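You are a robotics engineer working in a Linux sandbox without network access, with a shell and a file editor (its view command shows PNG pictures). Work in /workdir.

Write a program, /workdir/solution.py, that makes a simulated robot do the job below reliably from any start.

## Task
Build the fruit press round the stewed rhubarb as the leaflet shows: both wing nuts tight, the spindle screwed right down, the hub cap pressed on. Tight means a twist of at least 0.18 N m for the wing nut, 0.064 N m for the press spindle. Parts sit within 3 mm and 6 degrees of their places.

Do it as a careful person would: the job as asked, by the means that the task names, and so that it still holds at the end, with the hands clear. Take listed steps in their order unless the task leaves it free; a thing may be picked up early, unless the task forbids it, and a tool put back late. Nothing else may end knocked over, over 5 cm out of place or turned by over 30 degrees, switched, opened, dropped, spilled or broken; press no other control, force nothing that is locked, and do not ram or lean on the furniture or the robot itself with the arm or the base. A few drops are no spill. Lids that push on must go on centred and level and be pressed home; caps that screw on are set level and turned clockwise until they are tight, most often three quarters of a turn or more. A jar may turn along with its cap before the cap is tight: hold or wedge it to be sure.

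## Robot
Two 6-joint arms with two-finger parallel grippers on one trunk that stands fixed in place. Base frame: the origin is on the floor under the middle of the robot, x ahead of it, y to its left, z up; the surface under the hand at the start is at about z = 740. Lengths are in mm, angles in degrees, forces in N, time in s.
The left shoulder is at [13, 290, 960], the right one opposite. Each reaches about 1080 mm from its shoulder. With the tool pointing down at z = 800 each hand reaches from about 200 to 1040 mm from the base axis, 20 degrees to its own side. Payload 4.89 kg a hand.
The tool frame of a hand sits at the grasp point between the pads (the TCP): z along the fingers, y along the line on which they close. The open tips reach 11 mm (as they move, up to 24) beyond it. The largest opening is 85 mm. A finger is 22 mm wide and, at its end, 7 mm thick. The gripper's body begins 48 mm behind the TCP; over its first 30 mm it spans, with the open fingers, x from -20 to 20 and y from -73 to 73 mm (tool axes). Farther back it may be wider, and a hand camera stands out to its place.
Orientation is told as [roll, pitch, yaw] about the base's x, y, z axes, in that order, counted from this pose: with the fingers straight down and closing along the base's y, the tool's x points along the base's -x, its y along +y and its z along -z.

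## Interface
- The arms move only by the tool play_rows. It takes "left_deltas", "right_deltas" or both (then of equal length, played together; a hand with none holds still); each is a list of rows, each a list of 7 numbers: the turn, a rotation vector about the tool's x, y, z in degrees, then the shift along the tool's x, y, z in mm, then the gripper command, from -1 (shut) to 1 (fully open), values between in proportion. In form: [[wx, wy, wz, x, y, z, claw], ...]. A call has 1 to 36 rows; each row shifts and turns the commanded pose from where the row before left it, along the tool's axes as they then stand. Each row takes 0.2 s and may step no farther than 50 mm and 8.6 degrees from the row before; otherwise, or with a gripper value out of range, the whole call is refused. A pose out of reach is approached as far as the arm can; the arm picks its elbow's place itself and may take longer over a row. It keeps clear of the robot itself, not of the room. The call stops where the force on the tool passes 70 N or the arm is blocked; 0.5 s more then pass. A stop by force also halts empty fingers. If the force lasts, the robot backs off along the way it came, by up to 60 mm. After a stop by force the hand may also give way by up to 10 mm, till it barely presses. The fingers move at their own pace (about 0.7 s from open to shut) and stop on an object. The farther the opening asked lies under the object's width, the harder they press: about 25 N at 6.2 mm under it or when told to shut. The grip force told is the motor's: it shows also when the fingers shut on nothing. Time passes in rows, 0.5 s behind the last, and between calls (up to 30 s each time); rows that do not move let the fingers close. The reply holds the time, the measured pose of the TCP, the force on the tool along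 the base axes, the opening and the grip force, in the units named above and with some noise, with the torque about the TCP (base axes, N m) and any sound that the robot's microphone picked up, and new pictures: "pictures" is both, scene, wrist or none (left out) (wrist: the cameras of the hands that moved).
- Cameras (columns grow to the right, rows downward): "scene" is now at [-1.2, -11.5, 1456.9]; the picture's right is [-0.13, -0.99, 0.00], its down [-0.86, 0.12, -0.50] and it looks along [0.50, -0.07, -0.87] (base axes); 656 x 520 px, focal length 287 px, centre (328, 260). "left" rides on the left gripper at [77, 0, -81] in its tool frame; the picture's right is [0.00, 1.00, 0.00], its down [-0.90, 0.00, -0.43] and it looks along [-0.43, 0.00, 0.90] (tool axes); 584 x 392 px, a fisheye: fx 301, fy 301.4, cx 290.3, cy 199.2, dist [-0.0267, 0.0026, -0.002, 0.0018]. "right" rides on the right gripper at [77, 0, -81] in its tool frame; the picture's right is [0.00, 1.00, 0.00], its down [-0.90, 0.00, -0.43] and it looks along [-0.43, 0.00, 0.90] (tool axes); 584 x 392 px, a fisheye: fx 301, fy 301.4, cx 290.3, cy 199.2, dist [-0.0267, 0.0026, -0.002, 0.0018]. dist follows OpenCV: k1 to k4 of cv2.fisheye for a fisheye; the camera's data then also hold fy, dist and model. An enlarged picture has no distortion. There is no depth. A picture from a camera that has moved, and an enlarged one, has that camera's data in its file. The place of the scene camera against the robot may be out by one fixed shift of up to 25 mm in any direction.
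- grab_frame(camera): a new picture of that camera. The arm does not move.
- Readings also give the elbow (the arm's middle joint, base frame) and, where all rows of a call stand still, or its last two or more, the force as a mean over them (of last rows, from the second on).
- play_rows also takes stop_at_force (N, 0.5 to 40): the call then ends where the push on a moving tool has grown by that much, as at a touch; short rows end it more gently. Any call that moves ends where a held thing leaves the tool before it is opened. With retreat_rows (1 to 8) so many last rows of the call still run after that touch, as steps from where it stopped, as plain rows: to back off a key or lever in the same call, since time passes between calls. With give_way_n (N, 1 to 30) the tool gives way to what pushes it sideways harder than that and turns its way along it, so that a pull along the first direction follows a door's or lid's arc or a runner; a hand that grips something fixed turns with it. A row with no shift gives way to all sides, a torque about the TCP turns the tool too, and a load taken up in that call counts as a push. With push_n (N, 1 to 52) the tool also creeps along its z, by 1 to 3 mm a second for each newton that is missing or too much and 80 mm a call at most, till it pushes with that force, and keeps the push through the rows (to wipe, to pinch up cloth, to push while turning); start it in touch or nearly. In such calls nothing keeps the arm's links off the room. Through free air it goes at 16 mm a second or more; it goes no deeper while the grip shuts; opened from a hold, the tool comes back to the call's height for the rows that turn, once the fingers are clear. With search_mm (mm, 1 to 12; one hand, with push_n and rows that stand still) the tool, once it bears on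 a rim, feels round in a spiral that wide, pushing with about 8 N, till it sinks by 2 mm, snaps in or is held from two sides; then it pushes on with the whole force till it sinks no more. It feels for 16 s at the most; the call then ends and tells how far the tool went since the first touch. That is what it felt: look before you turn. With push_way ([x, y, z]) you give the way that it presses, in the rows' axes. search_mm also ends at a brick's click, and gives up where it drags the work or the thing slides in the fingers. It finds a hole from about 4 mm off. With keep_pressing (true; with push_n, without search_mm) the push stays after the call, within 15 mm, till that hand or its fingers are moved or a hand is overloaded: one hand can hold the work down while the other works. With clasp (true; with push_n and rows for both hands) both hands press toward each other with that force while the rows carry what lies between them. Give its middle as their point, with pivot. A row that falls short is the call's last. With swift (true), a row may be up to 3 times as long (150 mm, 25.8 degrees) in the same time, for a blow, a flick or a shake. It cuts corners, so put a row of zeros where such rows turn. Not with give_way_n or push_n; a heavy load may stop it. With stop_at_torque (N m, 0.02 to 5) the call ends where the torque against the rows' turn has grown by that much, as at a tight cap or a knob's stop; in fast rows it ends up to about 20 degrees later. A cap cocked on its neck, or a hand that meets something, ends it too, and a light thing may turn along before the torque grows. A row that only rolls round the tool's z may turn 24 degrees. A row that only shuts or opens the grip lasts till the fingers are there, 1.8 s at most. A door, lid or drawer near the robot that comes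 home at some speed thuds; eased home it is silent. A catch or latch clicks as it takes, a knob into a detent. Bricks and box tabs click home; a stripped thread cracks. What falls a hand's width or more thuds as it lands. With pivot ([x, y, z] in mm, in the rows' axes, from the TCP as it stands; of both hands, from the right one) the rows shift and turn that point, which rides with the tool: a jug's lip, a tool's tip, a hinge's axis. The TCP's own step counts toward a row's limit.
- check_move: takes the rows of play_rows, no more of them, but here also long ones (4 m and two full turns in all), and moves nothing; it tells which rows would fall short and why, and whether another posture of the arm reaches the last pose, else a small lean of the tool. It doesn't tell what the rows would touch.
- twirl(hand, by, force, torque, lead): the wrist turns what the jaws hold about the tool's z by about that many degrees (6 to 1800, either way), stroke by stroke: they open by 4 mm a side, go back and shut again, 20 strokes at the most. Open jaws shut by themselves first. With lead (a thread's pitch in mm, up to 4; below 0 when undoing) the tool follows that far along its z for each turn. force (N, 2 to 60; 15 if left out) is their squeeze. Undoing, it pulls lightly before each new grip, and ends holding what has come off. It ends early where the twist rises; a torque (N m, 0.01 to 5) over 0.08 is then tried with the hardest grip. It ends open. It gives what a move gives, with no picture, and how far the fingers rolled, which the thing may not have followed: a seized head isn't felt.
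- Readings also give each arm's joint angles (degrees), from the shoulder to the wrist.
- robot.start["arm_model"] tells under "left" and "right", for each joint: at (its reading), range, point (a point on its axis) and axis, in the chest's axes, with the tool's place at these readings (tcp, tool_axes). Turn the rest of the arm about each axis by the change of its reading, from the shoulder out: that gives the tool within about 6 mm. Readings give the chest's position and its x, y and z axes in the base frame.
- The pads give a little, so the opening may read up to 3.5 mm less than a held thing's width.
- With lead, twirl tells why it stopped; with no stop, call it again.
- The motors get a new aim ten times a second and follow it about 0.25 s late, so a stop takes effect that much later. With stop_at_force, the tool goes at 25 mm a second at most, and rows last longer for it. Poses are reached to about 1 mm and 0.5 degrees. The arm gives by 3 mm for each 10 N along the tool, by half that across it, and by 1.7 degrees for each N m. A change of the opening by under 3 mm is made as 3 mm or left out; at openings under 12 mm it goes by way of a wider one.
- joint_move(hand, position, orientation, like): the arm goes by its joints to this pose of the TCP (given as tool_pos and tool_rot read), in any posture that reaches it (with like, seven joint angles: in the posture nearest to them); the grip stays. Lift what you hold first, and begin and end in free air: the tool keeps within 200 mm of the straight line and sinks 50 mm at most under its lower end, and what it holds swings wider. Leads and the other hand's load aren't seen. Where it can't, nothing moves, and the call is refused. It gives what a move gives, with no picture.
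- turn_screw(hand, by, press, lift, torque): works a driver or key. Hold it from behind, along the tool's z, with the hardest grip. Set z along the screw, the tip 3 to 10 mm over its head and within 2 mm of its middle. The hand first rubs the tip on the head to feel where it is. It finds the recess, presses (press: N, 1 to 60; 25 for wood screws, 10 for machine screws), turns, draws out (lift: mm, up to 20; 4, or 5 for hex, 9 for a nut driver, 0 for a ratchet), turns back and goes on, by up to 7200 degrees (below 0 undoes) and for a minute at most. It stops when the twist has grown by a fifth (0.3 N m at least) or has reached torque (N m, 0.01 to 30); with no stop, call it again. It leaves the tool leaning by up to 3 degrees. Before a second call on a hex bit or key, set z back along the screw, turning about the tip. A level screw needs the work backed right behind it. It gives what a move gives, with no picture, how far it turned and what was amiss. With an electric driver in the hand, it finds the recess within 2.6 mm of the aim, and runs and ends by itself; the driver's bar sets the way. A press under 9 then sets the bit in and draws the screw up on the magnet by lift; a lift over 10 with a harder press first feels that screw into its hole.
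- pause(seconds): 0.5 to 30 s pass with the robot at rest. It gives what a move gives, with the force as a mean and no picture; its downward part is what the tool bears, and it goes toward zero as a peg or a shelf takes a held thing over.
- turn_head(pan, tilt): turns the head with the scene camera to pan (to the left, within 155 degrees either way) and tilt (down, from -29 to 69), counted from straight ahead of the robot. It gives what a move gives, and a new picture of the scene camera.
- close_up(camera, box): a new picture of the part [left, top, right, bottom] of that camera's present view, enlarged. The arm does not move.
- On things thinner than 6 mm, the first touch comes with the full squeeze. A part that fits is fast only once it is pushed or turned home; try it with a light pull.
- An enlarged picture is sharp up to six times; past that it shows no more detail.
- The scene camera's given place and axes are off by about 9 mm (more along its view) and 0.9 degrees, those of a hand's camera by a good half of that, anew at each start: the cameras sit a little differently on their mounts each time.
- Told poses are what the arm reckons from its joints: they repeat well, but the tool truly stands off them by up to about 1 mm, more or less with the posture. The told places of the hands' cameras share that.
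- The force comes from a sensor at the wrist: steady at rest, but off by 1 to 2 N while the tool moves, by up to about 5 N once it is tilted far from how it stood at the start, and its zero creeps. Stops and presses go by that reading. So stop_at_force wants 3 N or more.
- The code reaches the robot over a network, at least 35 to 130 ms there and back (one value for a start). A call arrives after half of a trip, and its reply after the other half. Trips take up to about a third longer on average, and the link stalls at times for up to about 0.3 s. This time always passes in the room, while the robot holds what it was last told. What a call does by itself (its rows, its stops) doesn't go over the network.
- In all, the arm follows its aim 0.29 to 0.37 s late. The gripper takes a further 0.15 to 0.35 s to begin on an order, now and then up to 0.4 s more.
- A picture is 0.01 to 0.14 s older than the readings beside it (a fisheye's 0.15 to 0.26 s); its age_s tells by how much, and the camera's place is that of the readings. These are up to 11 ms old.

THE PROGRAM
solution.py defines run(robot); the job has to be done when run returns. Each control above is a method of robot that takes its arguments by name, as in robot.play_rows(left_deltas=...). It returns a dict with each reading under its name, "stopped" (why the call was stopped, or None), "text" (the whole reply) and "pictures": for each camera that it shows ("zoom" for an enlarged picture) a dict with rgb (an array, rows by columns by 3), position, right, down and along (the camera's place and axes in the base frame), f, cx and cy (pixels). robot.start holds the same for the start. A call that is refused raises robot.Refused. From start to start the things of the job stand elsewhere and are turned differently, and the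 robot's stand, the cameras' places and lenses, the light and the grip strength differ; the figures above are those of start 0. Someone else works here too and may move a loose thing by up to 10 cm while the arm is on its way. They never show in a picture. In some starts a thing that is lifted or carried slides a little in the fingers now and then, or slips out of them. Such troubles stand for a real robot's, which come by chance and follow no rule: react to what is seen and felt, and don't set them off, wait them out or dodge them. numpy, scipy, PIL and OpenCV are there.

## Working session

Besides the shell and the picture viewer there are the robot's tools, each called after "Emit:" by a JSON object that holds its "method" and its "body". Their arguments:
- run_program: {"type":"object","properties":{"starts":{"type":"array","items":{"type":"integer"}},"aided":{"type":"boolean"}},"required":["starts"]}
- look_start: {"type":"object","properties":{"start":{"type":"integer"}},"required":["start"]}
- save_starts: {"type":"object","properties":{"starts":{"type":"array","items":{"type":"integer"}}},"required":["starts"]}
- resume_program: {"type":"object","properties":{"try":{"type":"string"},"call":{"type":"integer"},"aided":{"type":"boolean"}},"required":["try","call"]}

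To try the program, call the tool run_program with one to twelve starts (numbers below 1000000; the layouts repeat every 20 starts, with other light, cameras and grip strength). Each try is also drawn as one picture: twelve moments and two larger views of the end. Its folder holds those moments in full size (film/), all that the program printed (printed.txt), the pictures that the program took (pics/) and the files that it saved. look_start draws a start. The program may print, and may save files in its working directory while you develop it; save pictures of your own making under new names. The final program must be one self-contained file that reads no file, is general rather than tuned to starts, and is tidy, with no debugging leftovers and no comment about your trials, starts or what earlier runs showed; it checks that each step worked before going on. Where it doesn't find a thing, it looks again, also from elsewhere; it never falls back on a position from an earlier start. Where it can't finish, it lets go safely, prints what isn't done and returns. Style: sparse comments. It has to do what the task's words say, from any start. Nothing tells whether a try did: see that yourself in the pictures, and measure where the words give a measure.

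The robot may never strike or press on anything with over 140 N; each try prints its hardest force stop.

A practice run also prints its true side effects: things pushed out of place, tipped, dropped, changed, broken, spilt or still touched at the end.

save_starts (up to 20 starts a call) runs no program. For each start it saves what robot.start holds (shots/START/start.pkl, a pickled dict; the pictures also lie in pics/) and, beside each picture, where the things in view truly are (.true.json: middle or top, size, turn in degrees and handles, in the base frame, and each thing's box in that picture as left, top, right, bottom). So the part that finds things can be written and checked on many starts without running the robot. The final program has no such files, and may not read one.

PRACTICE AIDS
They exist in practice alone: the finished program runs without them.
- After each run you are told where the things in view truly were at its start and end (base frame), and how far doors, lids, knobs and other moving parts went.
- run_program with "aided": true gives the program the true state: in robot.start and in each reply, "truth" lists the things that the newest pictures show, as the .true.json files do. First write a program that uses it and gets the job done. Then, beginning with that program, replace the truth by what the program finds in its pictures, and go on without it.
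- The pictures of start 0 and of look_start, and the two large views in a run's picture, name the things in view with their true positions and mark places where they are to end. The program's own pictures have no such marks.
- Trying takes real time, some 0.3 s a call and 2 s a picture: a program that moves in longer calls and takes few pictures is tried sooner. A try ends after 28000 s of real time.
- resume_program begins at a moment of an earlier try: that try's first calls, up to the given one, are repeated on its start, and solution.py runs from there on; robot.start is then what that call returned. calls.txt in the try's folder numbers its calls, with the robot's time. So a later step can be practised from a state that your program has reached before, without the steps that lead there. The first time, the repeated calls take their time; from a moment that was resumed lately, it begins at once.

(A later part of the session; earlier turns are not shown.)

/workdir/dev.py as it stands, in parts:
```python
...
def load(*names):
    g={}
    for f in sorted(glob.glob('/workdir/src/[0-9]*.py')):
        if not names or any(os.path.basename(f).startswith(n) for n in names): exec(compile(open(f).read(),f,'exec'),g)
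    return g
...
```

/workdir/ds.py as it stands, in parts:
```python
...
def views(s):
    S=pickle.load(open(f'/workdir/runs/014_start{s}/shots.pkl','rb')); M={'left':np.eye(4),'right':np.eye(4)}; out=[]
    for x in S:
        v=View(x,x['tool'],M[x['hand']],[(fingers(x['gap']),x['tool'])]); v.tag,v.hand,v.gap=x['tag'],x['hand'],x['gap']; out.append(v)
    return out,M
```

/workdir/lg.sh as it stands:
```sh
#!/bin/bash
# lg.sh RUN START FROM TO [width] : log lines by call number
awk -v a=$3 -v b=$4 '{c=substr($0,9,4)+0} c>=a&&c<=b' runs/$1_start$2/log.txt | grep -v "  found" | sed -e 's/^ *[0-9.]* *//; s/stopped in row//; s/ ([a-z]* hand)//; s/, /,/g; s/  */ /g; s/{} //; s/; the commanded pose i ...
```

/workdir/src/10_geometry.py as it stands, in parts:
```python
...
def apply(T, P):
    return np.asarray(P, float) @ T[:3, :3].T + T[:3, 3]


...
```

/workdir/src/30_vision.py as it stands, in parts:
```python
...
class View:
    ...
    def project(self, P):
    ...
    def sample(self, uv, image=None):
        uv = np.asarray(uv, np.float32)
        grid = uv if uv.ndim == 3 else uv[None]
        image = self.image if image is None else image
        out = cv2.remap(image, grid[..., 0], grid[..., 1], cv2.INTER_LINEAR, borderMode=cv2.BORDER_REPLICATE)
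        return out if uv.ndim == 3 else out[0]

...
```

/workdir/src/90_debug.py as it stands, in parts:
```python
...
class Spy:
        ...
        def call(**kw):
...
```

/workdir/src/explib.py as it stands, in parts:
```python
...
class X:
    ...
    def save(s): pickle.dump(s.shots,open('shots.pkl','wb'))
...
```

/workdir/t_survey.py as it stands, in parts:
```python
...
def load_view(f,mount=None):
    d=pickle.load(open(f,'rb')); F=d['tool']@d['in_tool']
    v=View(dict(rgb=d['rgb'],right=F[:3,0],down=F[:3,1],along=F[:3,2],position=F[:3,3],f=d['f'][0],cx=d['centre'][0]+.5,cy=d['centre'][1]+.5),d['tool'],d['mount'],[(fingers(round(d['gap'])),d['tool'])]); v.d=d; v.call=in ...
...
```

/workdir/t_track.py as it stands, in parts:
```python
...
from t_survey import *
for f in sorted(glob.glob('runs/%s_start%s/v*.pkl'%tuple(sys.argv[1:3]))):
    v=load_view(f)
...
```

View /workdir/pics/m1.png

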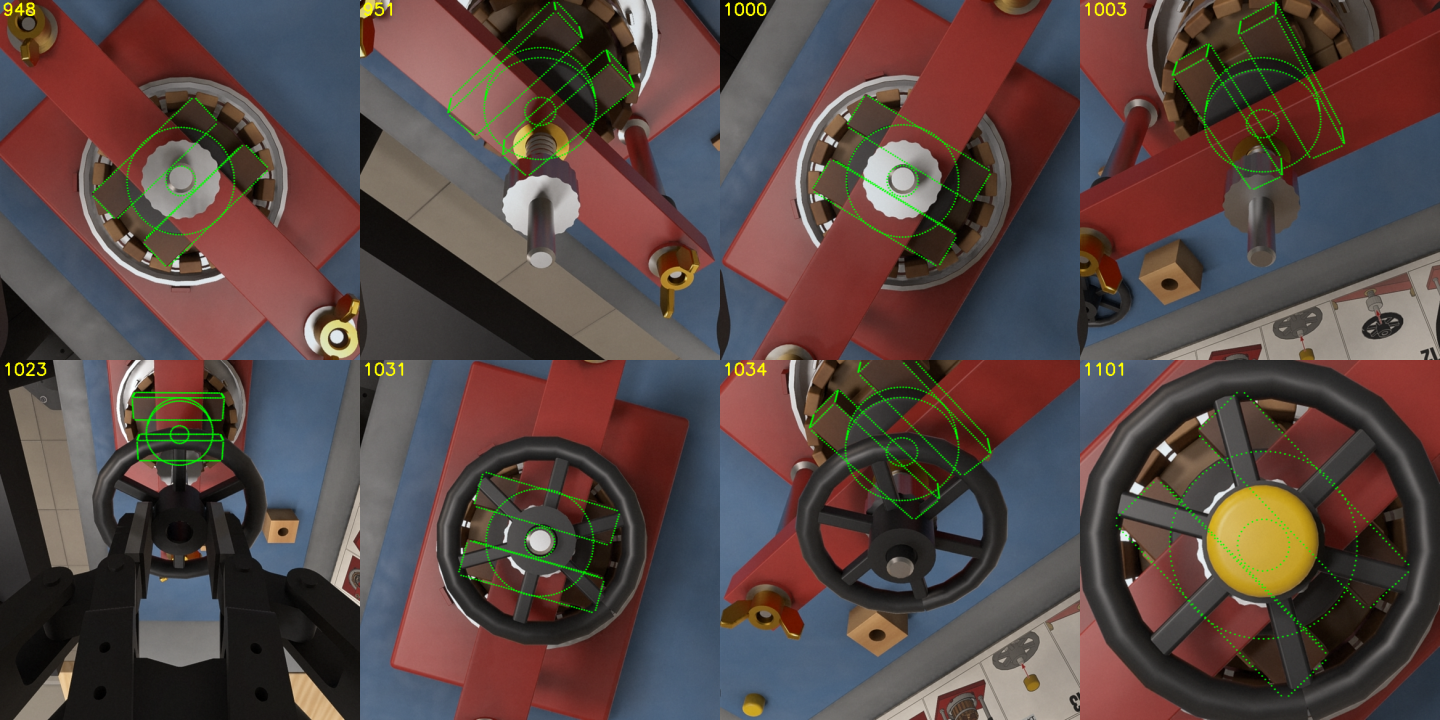

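```bash
cd /workdir && python3 -c "
from PIL import Image
im=Image.open('runs/018_start84/film.png'); print(im.size)
w,h=im.size
im.crop((0,int(h*0.55),w,h)).save('pics/m.png')
"; for s in 84 88 94; do echo == $s; grep -n "tighten" runs/018_start$s/log.txt | tail -1; done; ./lg.sh 018 88 0 9999 150 | awk '/STEP 14/,/STEP 15/' | awk '/- tighten/,0' | head -40;  ./lg.sh 018 94 0 9999 150 | awk '/STEP 14/,/STEP 15/' | awk '/- tighten/,0' | head -40
```

```text
(1280, 1000)
== 84
942: 1726.8  984 - tighten right
== 88
956: 1617.8 1000 - tighten right
== 94
971: 1709.8 1029 - tighten right
1000 - tighten right
1001 . r 0 {seconds: 0.5} [440.6,-10.9,963.2] [0.2,0.0,-65.2] F [-0.3,1.2,-0.6] T [-0.13,-0.11,-0.07] gap 29.6 30.6 
1002 . r 1 [440.6,-10.9,963.1] [0.2,0.0,-67.8] F [-1.1,1.3,-0.9] T [-0.18,-0.2,0.1] gap 29.6 30.9 
1003 . r 0 {seconds: 0.5} [440.6,-10.9,963.1] [0.1,0.0,-67.9] F [-1.3,1.1,-0.9] T [-0.16,-0.23,0.09] gap 29.6 31.3 
1004 . r 1 [440.6,-10.9,963.1] [0.1,0.0,-70.7] F [-0.4,1.0,-0.7] T [-0.12,-0.07,0.11] gap 29.6 30.8 
1005 . r 0 {seconds: 0.5} [440.6,-10.9,963.1] [0.1,0.0,-70.7] F [-0.5,0.9,-1.0] T [-0.13,-0.07,0.11] gap 29.6 31.0 
1006 . r 1 [440.5,-10.9,963.1] [0.1,0.0,-73.8] F [-0.8,1.4,-0.8] T [-0.18,-0.14,0.13] gap 29.6 30.5 
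1007 . r 0 {seconds: 0.5} [440.5,-10.9,963.1] [0.1,0.0,-73.8] F [-0.7,1.4,-1.0] T [-0.21,-0.13,0.11] gap 29.6 30.7 
1008 . r 1 [440.5,-10.9,963.0] [0.1,0.0,-76.8] F [-0.8,1.3,-1.0] T [-0.18,-0.14,0.12] gap 29.6 30.7 
1009 . r 0 {seconds: 0.5} [440.5,-10.9,963.0] [0.1,0.0,-76.8] F [-0.9,1.2,-0.9] T [-0.16,-0.17,0.1] gap 29.6 30.9 
1010 . r 1 [440.5,-10.9,963.0] [0.2,0.0,-79.9] F [-0.6,1.2,-1.3] T [-0.16,-0.12,0.12] gap 29.6 30.7 
1011 . r 0 {seconds: 0.5} [440.5,-10.9,963.0] [0.1,0.0,-79.9] F [-0.5,1.2,-1.7] T [-0.17,-0.09,0.11] gap 29.6 30.2 
1012 . r 1 [440.4,-10.7,963.0] [0.1,0.0,-82.3] F [-0.8,1.6,-1.5] T [-0.16,-0.14,0.44] gap 29.9 31.3 
1013 . r 0 {seconds: 0.5} [440.4,-10.7,963.0] [0.1,0.0,-82.4] F [-0.6,1.6,-1.7] T [-0.14,-0.15,0.44] gap 29.9 31.8 
1014 . r 0 {seconds: 0.5} [440.4,-10.7,963.0] [0.1,0.0,-82.4] F [-0.7,1.8,-1.2] T [-0.16,-0.14,0.45] gap 29.9 30.4 
1015 . r 0 {seconds: 0.5} [440.4,-10.7,963.0] [0.1,0.0,-82.4] F [-0.5,1.8,-1.4] T [-0.16,-0.13,0.43] gap 29.9 30.7 
1016 . r 1 [440.4,-10.7,963.0] [0.1,0.0,-82.9] F [-0.6,1.1,-1.4] T [-0.14,-0.11,0.01] gap 42.0 0.1 
1017 . r 5 [440.4,-10.9,1003.6] [0.1,0.0,-82.9] F [-0.9,1.4,-1.5] T [-0.18,-0.17,-0.01] gap 42.0 0.0 
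1019 . r 8 [450.1,-44.0,1042.1] [0.5,25.4,-74.7] F [-0.2,1.2,0.3] T [-0.19,-0.06,0.0] gap 84.8 0.2 
1022 . r 14 [409.0,-2.1,1042.8] [0.2,-9.5,-14.9] F [-1.2,1.0,-1.7] T [-0.12,-0.24,-0.03] gap 84.8 0.2 
1023 inspect spindle 0.97 [440.7 -10. 888.1] tilt 0.2 yaw -142.5 moved 0.5 0.3 miss 0.4 -16.3 0.2
1023 === STEP 15 hand wheel wall 3426 cpu 197
1029 - tighten right
1030 . r 0 {seconds: 0.5} [390.5,-109.6,962.3] [0.1,-0.1,-67.7] F [0.4,0.1,-0.7] T [0.0,0.05,-0.12] gap 29.6 34.6 
1031 . r 1 [390.5,-109.6,962.3] [0.1,-0.1,-70.1] F [0.0,0.3,-0.4] T [-0.08,0.0,0.08] gap 29.6 34.5 
1032 . r 0 {seconds: 0.5} [390.5,-109.6,962.3] [0.1,-0.1,-70.2] F [-0.1,0.4,-0.6] T [-0.1,0.0,0.08] gap 29.6 34.2 
1033 . r 1 [390.5,-109.6,962.3] [0.1,-0.1,-73.1] F [0.2,0.0,-0.4] T [-0.04,0.04,0.08] gap 29.6 35.0 
1034 . r 0 {seconds: 0.5} [390.5,-109.6,962.3] [0.1,-0.1,-73.1] F [0.2,-0.1,-0.7] T [-0.02,0.04,0.07] gap 29.6 34.4 
1035 . r 1 [390.5,-109.6,962.2] [0.1,-0.1,-76.2] F [-0.2,0.3,-0.4] T [-0.05,-0.01,0.11] gap 29.6 34.7 
1036 . r 0 {seconds: 0.5} [390.5,-109.6,962.2] [0.1,-0.1,-76.3] F [0.0,0.2,-0.4] T [-0.05,0.02,0.1] gap 29.6 34.7 
1037 . r 0 {seconds: 0.5} [390.5,-109.6,962.2] [0.1,-0.1,-76.3] F [0.1,0.1,-0.5] T [-0.03,0.01,0.1] gap 29.6 35.3 
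1038 . r 0 {seconds: 0.5} [390.5,-109.6,962.2] [0.1,-0.1,-76.3] F [-0.1,0.3,-0.6] T [-0.06,0.0,0.1] gap 29.6 34.7 
1039 . r 1 [390.5,-109.6,962.2] [0.1,-0.1,-76.3] F [0.0,0.3,-0.3] T [-0.05,0.01,-0.01] gap 42.2 0.1 
1040 . r 5 [390.2,-109.6,1002.3] [0.1,-0.1,-76.3] F [0.2,0.2,-1.1] T [-0.04,0.04,-0.04] gap 42.2 0.0 
1042 . r 8 [390.9,-143.8,1041.4] [0.2,25.4,-89.6] F [0.4,1.0,-0.2] T [-0.12,0.07,-0.01] gap 85.1 0.2 
1045 . r 21 [363.0,-125.1,1041.9] [0.2,-9.5,30.0] F [0.5,0.4,-0.8] T [-0.07,0.06,-0.02] gap 85.1 0.1 
1046 inspect spindle 0.89 [ 390.6 -109.4 887.6] tilt 0.1 yaw 14.1 moved 0.5 0.3 miss 0.8 -16.7 0.1
1046 === STEP 15 hand wheel wall 3389 cpu 248
```

View /workdir/pics/m.png

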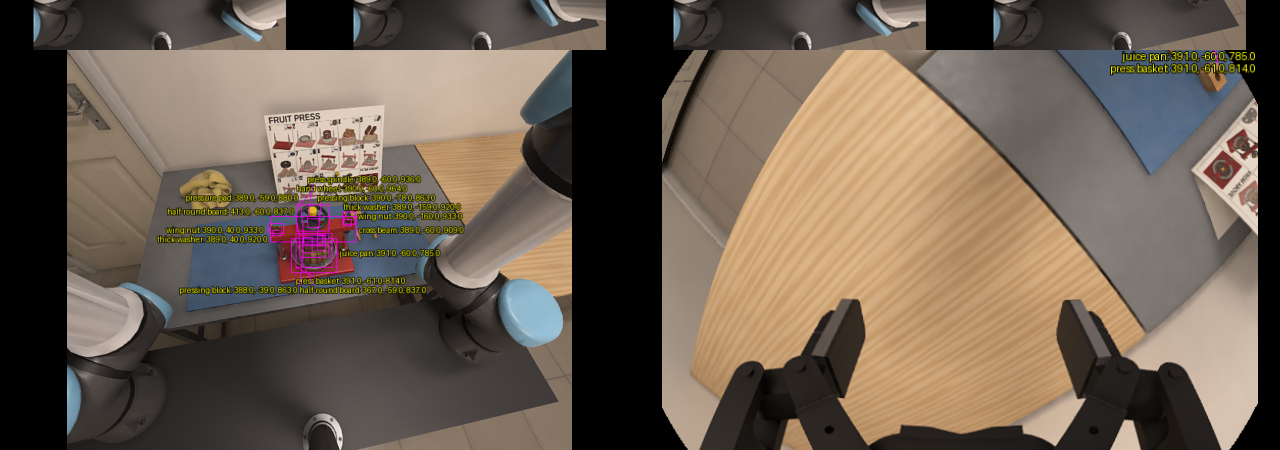

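```bash
cd /workdir && export OMP_NUM_THREADS=1 && cat > t_top.py <<'E'
"""t_top.py RUN START z call... : views rectified onto the plane z (base frame) round the press"""
from t_survey import *
ims=[]
for c in sys.argv[4:]:
    f=min(glob.glob('runs/%s_start%s/v*.pkl'%tuple(sys.argv[1:3])),key=lambda f:abs(int(f[-8:-4])-int(c))); v=load_view(f)
    B=v.d['base']; s=np.arange(-60,60,0.25); x,y=np.meshgrid(s,-s)
    P=apply(B,np.c_[x.ravel(),y.ravel(),np.full(x.size,float(sys.argv[3]))])
    im=v.sample(v.project(P).reshape(*x.shape,2),v.rgb)
    im=(255*(im/255.)**0.6).astype(np.uint8)[...,::-1].copy()
    for a in (-30,-10,10,30): cv2.line(im,(int((a+60)*4),0),(int((a+60)*4),480),(0,255,0),1)
    cv2.putText(im,str(v.call),(4,24),0,.9,(0,255,255),2); ims.append(im)
n=3; ims+=[ims[0]*0]*(-len(ims)%n)
cv2.imwrite('pics/m.png',np.vstack([np.hstack(ims[i:i+n]) for i in range(0,len(ims),n)]))
E
python3 t_top.py 018 84 124 948 951 1000 1003 1031 1034
```

```text
(no output)
```

View /workdir/pics/m.png

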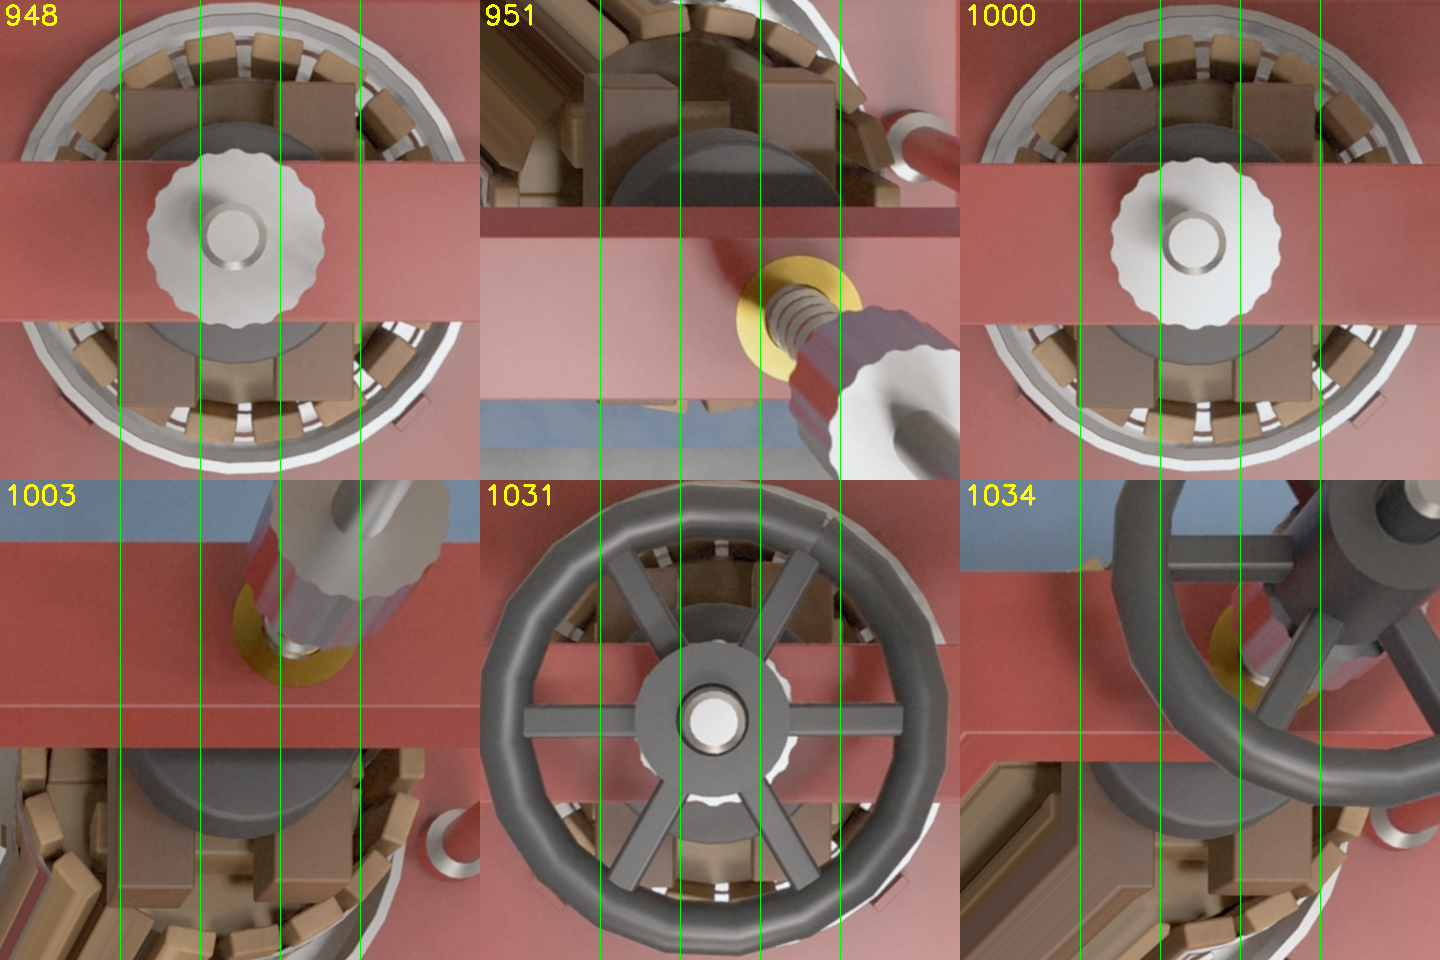

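```bash
cd /workdir && export OMP_NUM_THREADS=1 && ls runs/018_start84/v1[01]*.pkl | tr '\n' ' ' | sed 's#runs/018_start84/##g'; ./lg.sh 018 84 1085 1200 170; python3 t_top.py 018 84 124 1093 1101 1104 1115 1118
```

```text
v1000.pkl v1003.pkl v1006.pkl v1010.pkl v1014.pkl v1019.pkl v1023.pkl v1031.pkl v1034.pkl v1037.pkl v1040.pkl v1043.pkl v1048.pkl v1052.pkl v1055.pkl v1058.pkl v1061.pkl v1064.pkl v1069.pkl v1077.pkl v1080.pkl v1083.pkl v1088.pkl v1093.pkl v1101.pkl v1104.pkl v1115.pkl v1118.pkl 1085 . r 5 {force: 3.5} [533.6,-435.5,776.1] [0.0,-0.3,-75.1] F [0.9,-0.2,0.9] T [0.04,0.12,0.0] gap 29.5 0.0 
1086 . r 1 [533.6,-435.4,776.1] [0.0,-0.3,-75.1] F [0.9,-0.1,0.9] T [0.02,0.12,0.01] gap 21.6 38.8 
1087 . r 5 [533.5,-435.5,801.0] [0.0,-0.3,-75.1] F [0.8,-0.5,-0.1] T [0.06,0.11,-0.01] gap 21.6 38.7 
1088 hold 0.72 shift [0.1 0. 0.5] turn [-0. -0.7 0. ] gap 21.6
1088 - put right
1090 . r 16 [388.2,-58.6,1044.0] [-0.2,0.4,-29.9] F [1.5,-0.6,0.3] T [0.09,0.2,0.0] gap 21.6 38.2 
1091 . r 3 [390.1,-60.1,1047.2] [-0.2,0.4,-30.0] F [1.0,-0.2,-0.1] T [0.02,0.14,0.0] gap 21.6 38.9 
1092 . r 5 [390.1,-60.0,1027.2] [-0.2,0.4,-30.0] F [0.7,-0.2,0.8] T [0.02,0.09,0.01] gap 21.6 39.6 
1093 hold 0.86 shift [-0.1 -0. 0.3] turn [ 0.1 -0.1 0. ] gap 21.6
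1093 - lower right
1094 . r 3 [390.5,-60.0,1019.9] [0.3,0.5,-30.5] F [1.0,-0.2,0.8] T [0.03,0.12,0.02] gap 21.6 39.2 
1095 . r 3 [389.3,-60.0,1013.6] [0.1,1.0,-30.0] F [1.0,-0.7,1.0] T [0.11,0.12,0.0] gap 21.6 39.2 
1096 . r 5 {force: 15} [389.1,-59.4,1004.7] [0.1,1.0,-30.0] F [0.3,-0.9,2.1] T [0.03,0.13,0.01] gap 21.6 38.5 STOP 5: the force on the tool changed by as much as was aske
1097 . r 1 [389.1,-59.4,1004.8] [0.1,1.0,-30.0] F [1.0,0.1,0.4] T [-0.01,0.13,0.0] gap 29.2 0.0 
1098 . r 5 [389.6,-59.7,1039.3] [0.1,1.0,-30.0] F [0.8,-0.5,-0.2] T [0.07,0.09,-0.01] gap 29.2 0.0 
1100 . r 8 [413.1,-82.8,1055.2] [-0.2,25.5,-44.8] F [1.3,0.3,-0.2] T [-0.05,0.14,0.05] gap 85.0 0.1 
1103 . r 10 [378.0,-52.0,1062.5] [-0.1,-9.3,-29.6] F [0.8,-1.2,0.6] T [0.2,0.13,0.02] gap 85.0 0.0 
1104 inspect hub cap 0.96 [389.1 -59.5 977.3] tilt 1.0 yaw -14.9 moved 0.2 1.3 miss 0.9 1.6 1.0
1104 - press_home right
1106 . r 7 [389.0,-58.4,1040.0] [0.0,0.2,-39.9] F [0.7,-0.5,0.3] T [0.07,0.08,0.0] gap 0.0 30.8 
1107 . r 1 [389.0,-58.4,1039.9] [0.0,0.2,-39.8] F [0.9,-0.3,0.3] T [0.04,0.12,0.0] gap 0.0 30.8 
1108 . r 4 [388.6,-59.4,1020.6] [0.0,0.2,-39.8] F [0.8,-0.4,1.0] T [0.04,0.09,0.0] gap 0.0 31.1 
1109 . r 3 {force: 5} [388.7,-59.5,1016.5] [0.0,0.1,-39.8] F [0.6,-0.4,2.1] T [0.04,0.1,0.0] gap 0.0 28.7 STOP 3: the force on the tool changed by as much as was asked; t
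1110 . r 14 {push_n: 52} [388.1,-59.8,1014.9] [0.5,-0.1,-39.8] F [-6.4,-6.4,51.1] T [-0.14,0.29,0.0] gap 0.0 29.0 [heard: snap]
1111 . r 6 [388.5,-59.8,1043.8] [0.0,0.2,-39.8] F [0.7,-0.4,0.1] T [0.05,0.09,-0.01] gap 0.0 31.0 
1112 . r 5 [387.2,-59.6,1064.6] [0.3,-0.3,-39.8] F [1.0,-0.9,0.5] T [0.12,0.13,-0.01] gap 0.0 30.3 
1114 . r 9 [407.1,-88.7,1055.6] [0.3,25.1,-60.0] F [0.7,0.2,0.3] T [-0.07,0.05,0.04] gap 85.3 0.1 
1117 . r 11 [378.1,-51.9,1062.3] [0.0,-9.6,-30.3] F [0.7,-0.9,0.4] T [0.14,0.1,0.01] gap 85.3 0.0 
1118 inspect hub cap 0.97 [388.9 -59.8 976. ] tilt 1.1 yaw -14.9 moved 1.3 0.3 miss 0.9 0.3 1.2
1120 . r 22 [377.6,-699.1,1101.7] [0.0,-0.3,-44.9] F [1.1,-0.1,0.5] T [0.03,0.16,0.01] gap 85.3 0.1 
1121 . r 3 [380.2,-700.1,1100.1] [0.0,-0.3,-45.4] F [0.8,-0.3,0.5] T [0.04,0.11,0.0] gap 85.3 0.1 
1121 END done 17 wall 3822 cpu 220
```

View /workdir/pics/m.png

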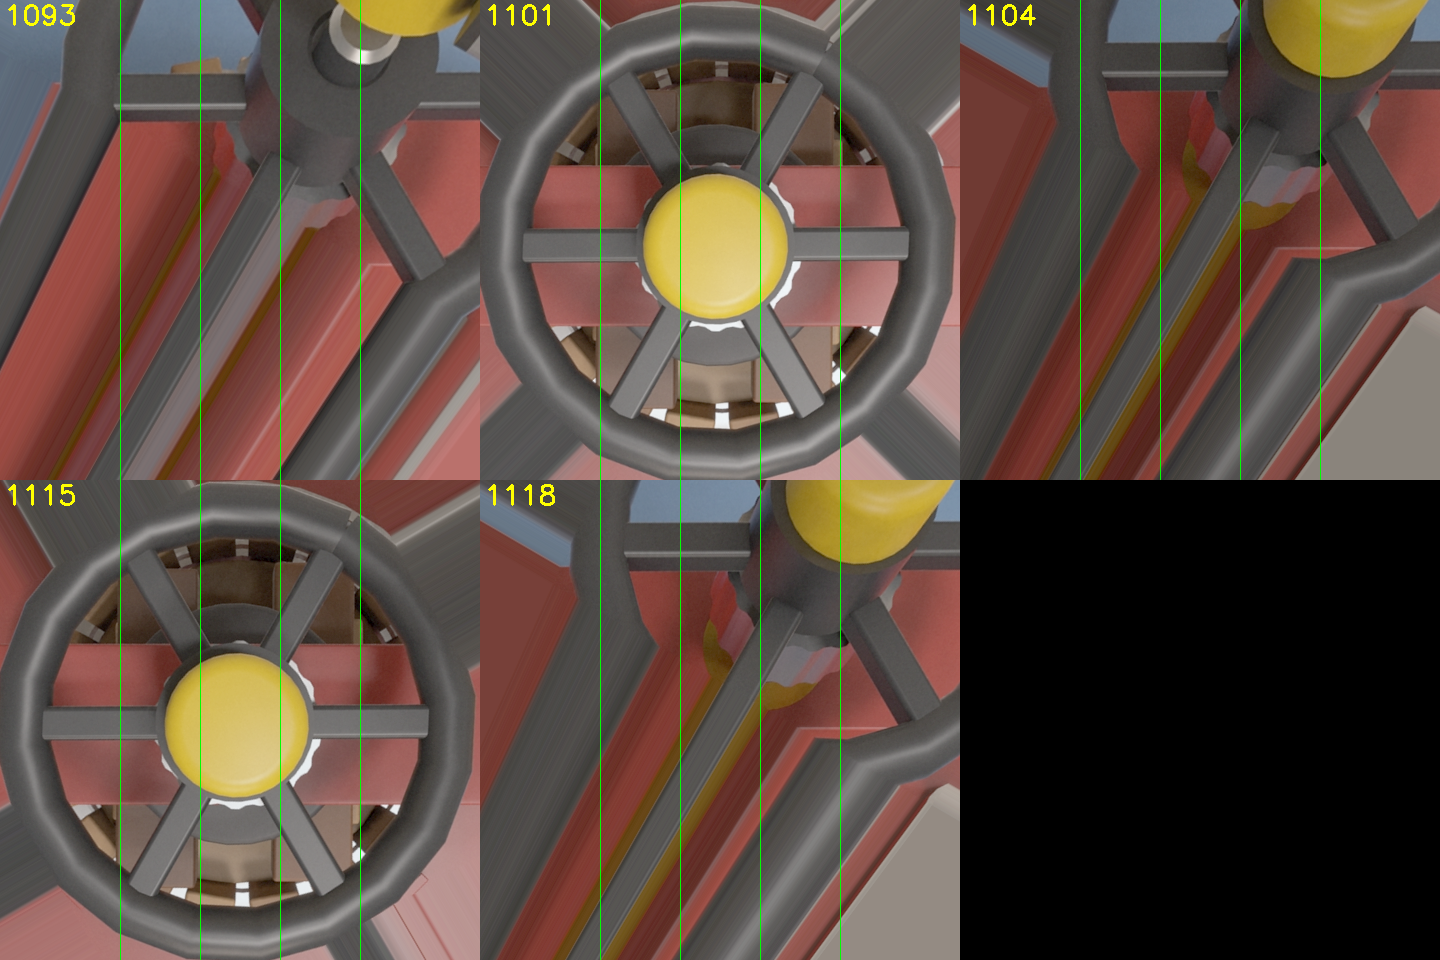

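```bash
cd /workdir && export OMP_NUM_THREADS=1 && ls shots/4 shots/4/pics; python3 - <<'E'
import json,glob
for s in range(20):
    d=json.load(open(glob.glob('shots/%d/pics/*scene*.true.json'%s)[0]))
    d=d if isinstance(d,list) else d.get('things',d)
    print(s,[(t.get('centre') or t.get('middle'),t['size'],t.get('turn'),t.get('turned')) if s else t for t in d if 'block' in t['name']])
E
./lg.sh 018 84 205 282 170 | grep -v "^[0-9]* \. "
```

```text
shots/4:
pics
start.pkl

shots/4/pics:
000_left.json
000_left.png
000_left.true.json
000_right.json
000_right.png
000_right.true.json
000_scene.json
000_scene.png
000_scene.true.json
0 [{'name': 'pressing block', 'centre': [375.0, -501.0, 755.0], 'size': [20.0, 80.0, 20.0], 'yaw': -51.0, 'tilt': 8, 'foot_top_z': [740.0, 769.0], 'box': [469, 238, 501, 264]}, {'name': 'pressing block', 'centre': [226.0, -369.0, 759.0], 'size': [20.0, 80.0, 20.0], 'yaw': 177.0, 'tilt': 0, 'foot_top_z': [749.0, 769.0], 'box': [441, 302, 447, 312]}]
1 [([409.0, -294.0, 759.0], [20.0, 80.0, 20.0], None, None), ([369.0, -453.0, 759.0], [20.0, 80.0, 20.0], None, None)]
2 [([227.0, 9.0, 759.0], [20.0, 80.0, 20.0], None, None), ([326.0, -281.0, 759.0], [20.0, 80.0, 20.0], None, None)]
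3 [([528.0, -226.0, 759.0], [20.0, 80.0, 20.0], None, None), ([538.0, -328.0, 759.0], [20.0, 80.0, 20.0], None, None)]
4 [([439.0, -492.0, 750.0], [20.0, 80.0, 20.0], None, None), ([352.0, -243.0, 759.0], [20.0, 80.0, 20.0], None, None)]
5 [([347.0, -233.0, 759.0], [20.0, 80.0, 20.0], None, None), ([358.0, -441.0, 759.0], [20.0, 80.0, 20.0], None, None)]
6 [([396.0, -152.0, 759.0], [20.0, 80.0, 20.0], None, None), ([457.0, -225.0, 759.0], [20.0, 80.0, 20.0], None, None)]
7 [([319.0, -232.0, 759.0], [20.0, 80.0, 20.0], None, None), ([271.0, -419.0, 759.0], [20.0, 80.0, 20.0], None, None)]
8 [([458.0, -432.0, 757.0], [20.0, 80.0, 20.0], None, None), ([399.0, -311.0, 759.0], [20.0, 80.0, 20.0], None, None)]
9 [([244.0, -276.0, 759.0], [20.0, 80.0, 20.0], None, None), ([307.0, -390.0, 759.0], [20.0, 80.0, 20.0], None, None)]
10 [([346.0, -314.0, 759.0], [20.0, 80.0, 20.0], None, None), ([309.0, -396.0, 759.0], [20.0, 80.0, 20.0], None, None)]
11 [([222.0, -176.0, 759.0], [20.0, 80.0, 20.0], None, None), ([221.0, -444.0, 750.0], [20.0, 80.0, 20.0], None, None)]
12 [([370.0, -554.0, 755.0], [20.0, 80.0, 20.0], None, None), ([241.0, -546.0, 750.0], [20.0, 80.0, 20.0], None, None)]
13 [([326.0, -215.0, 759.0], [20.0, 80.0, 20.0], None, None), ([600.0, -445.0, 750.0], [20.0, 80.0, 20.0], None, None)]
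14 [([284.0, -276.0, 759.0], [20.0, 80.0, 20.0], None, None), ([386.0, -472.0, 759.0], [20.0, 80.0, 20.0], None, None)]
15 [([277.0, -183.0, 759.0], [20.0, 80.0, 20.0], None, None), ([292.0, -283.0, 759.0], [20.0, 80.0, 20.0], None, None)]
16 [([224.0, -71.0, 759.0], [20.0, 80.0, 20.0], None, None), ([295.0, -290.0, 759.0], [20.0, 80.0, 20.0], None, None)]
17 [([373.0, -236.0, 759.0], [20.0, 80.0, 20.0], None, None), ([562.0, -500.0, 750.0], [20.0, 80.0, 20.0], None, None)]
18 [([429.0, -181.0, 759.0], [20.0, 80.0, 20.0], None, None), ([395.0, -240.0, 759.0], [20.0, 80.0, 20.0], None, None)]
19 [([339.0, -272.0, 759.0], [20.0, 80.0, 20.0], None, None), ([297.0, -489.0, 750.0], [20.0, 80.0, 20.0], None, None)]
215 inspect half-round board 0.84 [390.8 -60.1 823.3] tilt 0.6 yaw 89.3 moved 1.8 0.9 miss 0.7 -1.7 1.0
215 === STEP 4 pressing block wall 803 cpu 74
225 inspect pressing block 0.88 [ 352.2 -243.2 748.6] tilt 2.3 yaw 41.5 moved 1.6 4.1 miss 206.7 -104.0 41.6
225 - pick right
225 plan right pinch [ 0. 0. 11.] facing 0 lean 0 depth 7 aside 0 pressing block [ 352. -242.8 777.6] tilt 180.0 yaw -138.5
229 last look 0.92 [ 352.2 -242.6 749.2] tilt 0.0 yaw 41.6 moved 0.3 0.1
234 hold 0.88 shift [-0.1 0.2 0.7] turn [ 0.3 0.4 -0. ] gap 20.2
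234 - put right
238 hold 0.92 shift [-0.5 -0.3 1.5] turn [-0.4 -0.8 -0. ] gap 20.2
238 - lower right
249 inspect pressing block 0.85 [387.9 -38.8 852.5] tilt 2.6 yaw -0.9 moved 1.9 2.7 miss 1.7 -0.3 2.7
249 === STEP 5 pressing block wall 867 cpu 77
256 inspect pressing block 0.82 [ 438.9 -492. 739. ] tilt 0.8 yaw 6.1 moved 1.4 0.9 miss 415.3 -113.4 6.2
256 - pick right
256 plan right pinch [ 0. 0. 11.] facing 1 lean 0 depth 7 aside 0 pressing block [ 438.7 -492. 768.3] tilt 180.0 yaw 6.1
260 last look 0.83 [ 439.1 -491.8 739.9] tilt 0.1 yaw 5.7 moved 0.4 0.4
265 hold 0.90 shift [-0.1 0.3 0.5] turn [ 0.5 0.8 -0.1] gap 20.2
265 - put right
269 hold 0.87 shift [-0.3 -0.4 -0. ] turn [-0.3 0.5 -0.1] gap 20.2
269 - lower right
280 inspect pressing block 0.94 [389.7 -78.8 852.3] tilt 0.6 yaw 179.5 moved 1.1 0.8 miss 0.8 -0.4 0.7
280 === STEP 6 pressure pad wall 931 cpu 79
```

```bash
cd /workdir && export OMP_NUM_THREADS=1 && python3 - <<'E'
import json,glob
for s in range(20):
    d=json.load(open(glob.glob('shots/%d/pics/*scene*.true.json'%s)[0]))
    d=d if isinstance(d,list) else d.get('things',d)
    print(s,[(t['yaw'],t.get('tilt')) for t in d if 'block' in t['name']], [(t['yaw'],t.get('tilt')) for t in d if 'wing' in t['name']])
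E
grep -h "inspect pressing block" runs/018_start*/log.txt | awk '{print $6,$7,$8,$9,$10,$11,$12,$13,$14,$15}' | head -60
```

```text
0 [(-51.0, 8), (177.0, 0)] [(-136.0, 90), (-90.0, 0)]
1 [(-103.0, 0), (172.0, 0)] [(-44.0, 90), (21.0, 123)]
2 [(3.0, 0), (178.0, 0)] [(-12.0, 90), (78.0, 91)]
3 [(101.0, 0), (-67.0, 0)] [(-127.0, 90), (-80.0, 90)]
4 [(96.0, 90), (-48.0, 0)] [(162.0, 90), (-163.0, 90)]
5 [(135.0, 0), (4.0, 0)] [(146.0, 90), (-155.0, 90)]
6 [(-91.0, 0), (-144.0, 0)] [(2.0, 90), (-114.0, 90)]
7 [(109.0, 0), (-90.0, 0)] [(-42.0, 90), (-90.0, 90)]
8 [(174.0, 10), (82.0, 0)] [(8.0, 90), (-109.0, 90)]
9 [(-59.0, 0), (12.0, 0)] [(-90.0, 0), (85.0, 90)]
10 [(102.0, 0), (167.0, 0)] [(-157.0, 90), (155.0, 88)]
11 [(74.0, 0), (-85.0, 90)] [(83.0, 90), (-74.0, 90)]
12 [(-36.0, 7), (83.0, 0)] [(56.0, 90), (-13.0, 90)]
13 [(-116.0, 0), (80.0, 0)] [(125.0, 90), (-107.0, 90)]
14 [(104.0, 0), (103.0, 0)] [(59.0, 90), (18.0, 131)]
15 [(35.0, 0), (-65.0, 0)] [(-91.0, 90), (-121.0, 90)]
16 [(175.0, 0), (-90.0, 0)] [(18.0, 90), (-173.0, 90)]
17 [(-29.0, 0), (-103.0, 0)] [(87.0, 90), (-76.0, 90)]
18 [(97.0, 0), (-90.0, 0)] [(42.0, 90), (-31.0, 90)]
19 [(-178.0, 0), (75.0, 0)] [(-153.0, 90), (32.0, 90)]
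0.94 [ 408.9 -293.7 748.1] tilt 0.7 yaw 166.6 moved
0.86 [439.2 -40.1 852.7] tilt 1.2 yaw 179.8 moved 1.3
0.89 [ 369.7 -452.7 748.7] tilt 2.6 yaw 82.0 moved
0.87 [438.9 -80.5 852.5] tilt 1.2 yaw 179.8 moved 1.4
0.84 [227.8 9.2 748.3] tilt 2.7 yaw 93.5 moved 1.4
0.75 [339.5 9.8 854. ] tilt 1.1 yaw -0.7 moved
0.91 [ 325.7 -281. 748. ] tilt 0.9 yaw 88.1
0.93 [339.5 -30.4 851.6] tilt 1.3 yaw 179.6 moved 1.7
0.88 [ 352.2 -243.2 748.6] tilt 2.3 yaw 41.5 moved
0.85 [387.9 -38.8 852.5] tilt 2.6 yaw -0.9 moved 1.9
0.82 [ 438.9 -492. 739. ] tilt 0.8 yaw 6.1
0.94 [389.7 -78.8 852.3] tilt 0.6 yaw 179.5 moved 1.1
0.91 [ 347.2 -233. 748.1] tilt 1.6 yaw 44.7 moved
0.78 [440. -39.8 853. ] tilt 0.8 yaw -0.1 moved
0.83 [ 357.5 -440.9 747.6] tilt 0.4 yaw 93.9 moved
0.88 [439.6 -79.7 851.5] tilt 0.4 yaw 179.8 moved 0.4
0.89 [ 318.6 -232.3 748. ] tilt 0.9 yaw 19.2
0.86 [340. 9.9 851.9] tilt 1.0 yaw -0.3 moved 0.4
0.82 [ 270.6 -419.2 749. ] tilt 1.0 yaw -0.5
0.83 [339.7 -30. 852. ] tilt 1.0 yaw -179.7 moved
0.94 [ 399.2 -310.3 747.8] tilt 1.2 yaw 172.2 moved
0.86 [439. 9.3 851.7] tilt 1.5 yaw -179.9 moved 0.7
0.89 [ 458. -430.5 746.1] tilt 10.6 yaw 83.2 moved
0.91 [440. -30. 851.9] tilt 1.4 yaw 179.1 moved 0.6
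0.89 [ 345.9 -313.9 748.7] tilt 1.0 yaw 11.7 moved
0.89 [388.9 9.9 852.5] tilt 0.6 yaw -0.1 moved 1.0
0.93 [ 309. -395.8 748.3] tilt 1.1 yaw 76.7 moved
0.77 [388.3 -29.5 853.5] tilt 0.9 yaw 180.0 moved 1.6
0.96 [ 370.9 -552.3 744.4] tilt 7.3 yaw 53.6 moved
0.76 [340.2 -90.2 853.4] tilt 0.7 yaw -179.5 moved 0.6
0.87 [ 241.3 -545.8 739.5] tilt 1.0 yaw 172.8 moved
0.84 [ 340.9 -130.1 853. ] tilt 1.6 yaw 0.3
0.79 [ 283.8 -275.5 748.3] tilt 1.1 yaw 13.9 moved
0.77 [389.9 -90.2 852.7] tilt 1.0 yaw -0.2 moved 1.4
0.95 [ 385.8 -472.4 747.7] tilt 1.1 yaw 13.2 moved
0.81 [ 390. -130.2 852.4] tilt 1.7 yaw -179.7 moved
0.89 [224.6 -71.1 749.1] tilt 2.3 yaw 84.6 moved 1.4
0.91 [340.6 -39.8 851.3] tilt 0.3 yaw 0.2 moved 1.0
0.82 [ 294.7 -290.4 748.6] tilt 2.3 yaw 0.1 moved
0.87 [340.6 -78.8 852.1] tilt 0.8 yaw -0.3 moved 0.7
0.93 [ 373.1 -236.2 748.2] tilt 1.4 yaw 61.1 moved
0.88 [488.8 -39.6 852.1] tilt 0.8 yaw -0.2 moved 0.8
0.83 [ 562. -499.7 739.5] tilt 1.7 yaw 167.4 moved
0.95 [489.4 -79.9 852.2] tilt 0.9 yaw -0.1 moved 0.9
1.00 [ 339.9 -271.4 748.4] tilt 2.1 yaw 92.0 moved
0.84 [388.7 -40. 852.6] tilt 2.1 yaw 179.4 moved 2.9
0.74 [ 297.2 -489.1 739.9] tilt 1.5 yaw 165.6 moved
0.87 [389.8 -79.2 852.5] tilt 0.5 yaw 0.3 moved 0.8
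```

```bash
cd /workdir && export OMP_NUM_THREADS=1 && python3 - <<'E'
from t_survey import *
ims=[]
for c in (222,225,253,256,277,280):
    f=min(glob.glob('runs/018_start84/v*.pkl'),key=lambda f:abs(int(f[-8:-4])-c)); v=load_view(f)
    im=(255*(v.rgb/255.)**0.6).astype(np.uint8)[...,::-1].copy(); cv2.putText(im,str(v.call),(4,24),0,.9,(0,255,255),2); ims.append(cv2.resize(im,(460,460)))
cv2.imwrite('pics/m.png',np.vstack([np.hstack(ims[:3]),np.hstack(ims[3:])]))
E
```

```text
(no output)
```

View /workdir/pics/m.png

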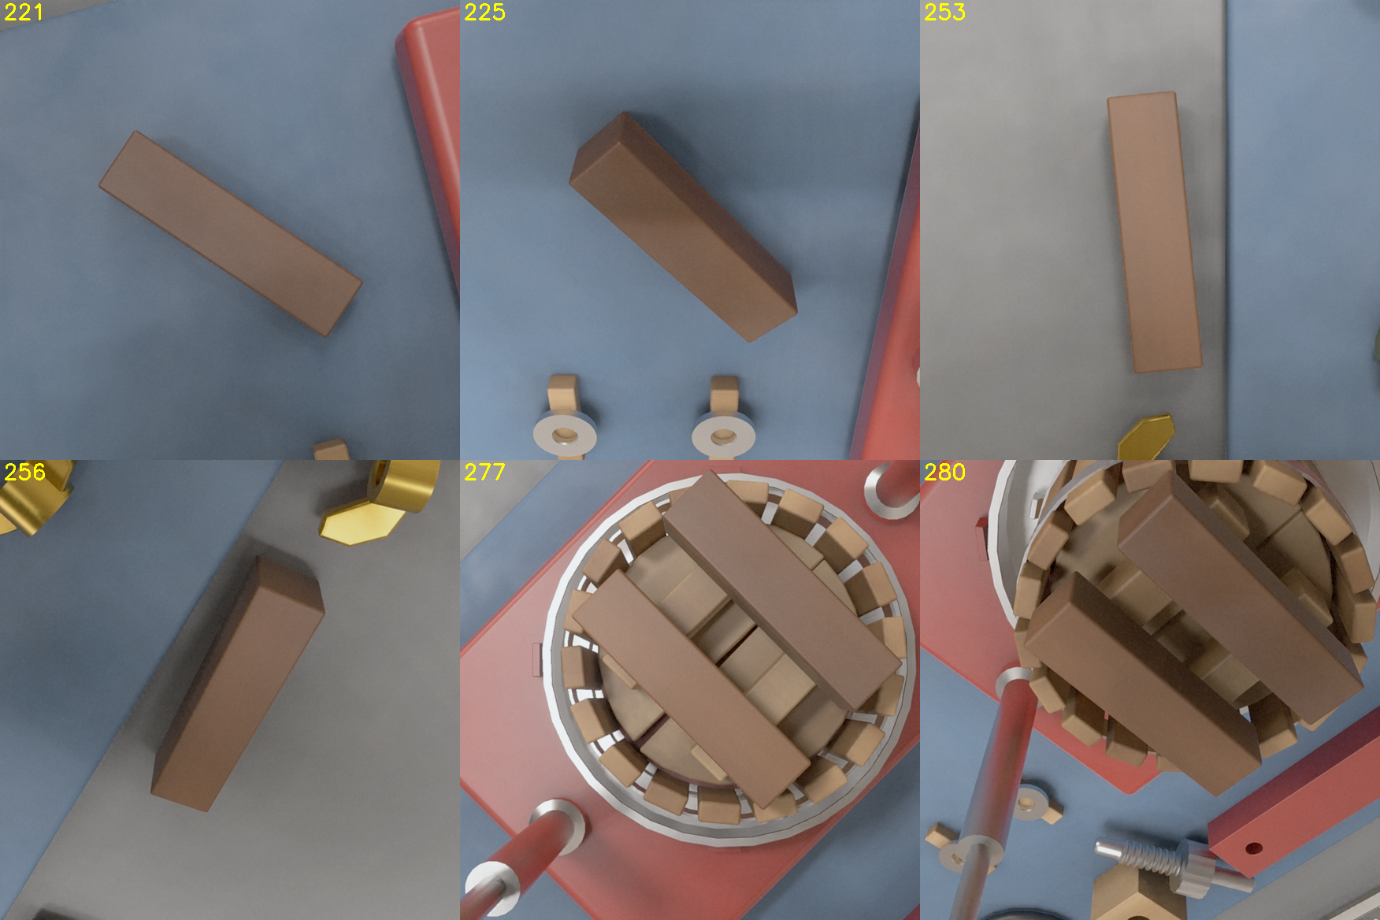

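```bash
cd /workdir && export OMP_NUM_THREADS=1
cat t_case.py; python3 t_picks.py 018 'wing nut' | cut -c1-220
```

```text
from mock import *
for s in map(int,sys.argv[1:]):
    m,job=setup(s); b=job.bench
    print('---',s,'mat',b.mat.T[:2,3].round(),round(yaw_of(b.mat.T),1),'base',b.base.T[:2,3].round())
    for t in b.things[1:]:
        if t.kind in (NUT,COLLAR,CAP,SPINDLE,WASHER) :
            loc=apply(inv(b.mat.T),t.middle); P=apply(t.T,t.shape.cloud)
            print(t.kind.name,t.middle.round(1),'tilt %.0f yaw %.0f'%(tilt_of(t.T),yaw_of(t.T)),'zaxis',t.T[:3,2].round(2),'matloc',loc[:2].round(),'gap to mat %.1f'%b.mat.distance(P).min(),'nb',[(o.kind.name.split()[-1],round(o.distance(P).min())) for o in b.neighbours(t,25)])
81 @506 t90 z758 p17 l0 d3 a0 X:pick:left | @523 t90 z758 p17 l0 d2 a0 X:pick:left | @538 t87 z758 p17 l0 d4 a0 h0.70(1°) h0.83(1°) ok | @999 t123 z754 p14 l-12 d2 a-4 h0.97(2°) h0.97(0°) ok | @1025 t90 z757 p17 l0 d2 a0
82 @500 t90 z756 p9 l12 d6 a0 h0.88(1°) h0.94(1°) ok | @527 t91 z757 p17 l0 d2 a0 h0.97(0°) h0.96(1°) ok | @709 t93 z747 p9 l48 d3 a4 X:pick:fingers missed the wing | @735 t91 z748 p9 l48 d0 a0 X:pick:left | @750 t89 z74
84 @512 t90 z757 p17 l0 d2 a0 h0.97(1°) h0.95(0°) ok | @710 t89 z748 p17 l0 d8 a-4 h0.95(0°) h0.97(0°) ok
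85 @530 t91 z756 p17 l0 d2 a0 h0.97(1°) h0.97(1°) ok | @557 t3 z748 p17 l0 d8 a0 h0.64(1°) h0.73(1°) X:start_thread:wing nut did not catch 
87 @505 t89 z756 p17 l0 d3 a-2 X:pick:left | @520 t88 z758 p17 l0 d5 a0 X:pick:left | @537 t89 z757 p17 l0 d3 a0 h0.92(1°) h0.96(0°) ok | @735 t91 z748 p9 l12 d6 a-4 h0.85(21°) h0.89(0°) X:lower:wing nut does not go do
88 @463 t89 z757 p17 l0 d2 a0 h0.98(1°) h0.96(1°) ok | @735 t91 z749 p9 l0 d6 a0 h0.93(0°) h0.94(1°) ok | @761 t90 z757 p17 l0 d3 a0 h0.87(1°) h0.91(1°) ok | @788 t0 z750 p17 l0 d8 a0 X:pick:left
90 @464 t90 z758 p17 l0 d2 a0 X:pick:left | @481 t90 z757 p17 l0 d2 a0 X:pick:left | @496 t88 z757 p17 l0 d2 a0 h0.95(2°) h0.98(0°) ok | @680 t90 z747 p9 l0 d-2.5 a0 X:pick:fingers missed the wing | @703 t88 z748 p9 l0 d
92 @470 t90 z757 p17 l0 d2 a0 h0.93(1°) h0.95(0°) ok | @657 t90 z757 p17 l0 d3 a0 h0.95(1°) h0.97(1°) ok
94 @477 t89 z757 p17 l0 d3 a0 h0.91(1°) h0.95(0°) ok | @533 t3 z738 p17 l0 d4 a0 X:pick:fingers missed the wing | @579 t2 z749 p17 l0 d8 a0 X:pick:fingers missed the wing | @756 t90 z748 p17 l0 d3 a2 h0.89(0°) h0.93(1°) 
96 @472 t90 z757 p17 l0 d2 a0 h0.92(1°) h0.97(0°) ok | @667 t89 z748 p17 l0 d8 a-2 X:pick:wing nut has moved | @707 t90 z748 p9 l-24 d6 a-4 X:pick:left | @722 t92 z749 p14 l-24 d2 a-4 X:pick:ped in row 1 (right han
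97 @507 t90 z757 p9 l0 d6 a0 h0.99(1°) h0.97(1°) ok | @533 t90 z756 p17 l0 d2 a0 h0.98(1°) X:put:left | @559 t88 z757 p17 l0 d4 a0 h0.84(1°) h0.94(1°) ok | @587 t1 z748 p17 l0 d8 a0 h0.94(0°) h0.96(1°) X:start_thread:win
99 @461 t91 z757 p17 l0 d2 a0 h0.95(1°) h0.95(1°) ok | @488 t0 z749 p17 l0 d8 a0 h0.99(1°) h0.97(0°) X:start_thread:wing nut did not catch 
```

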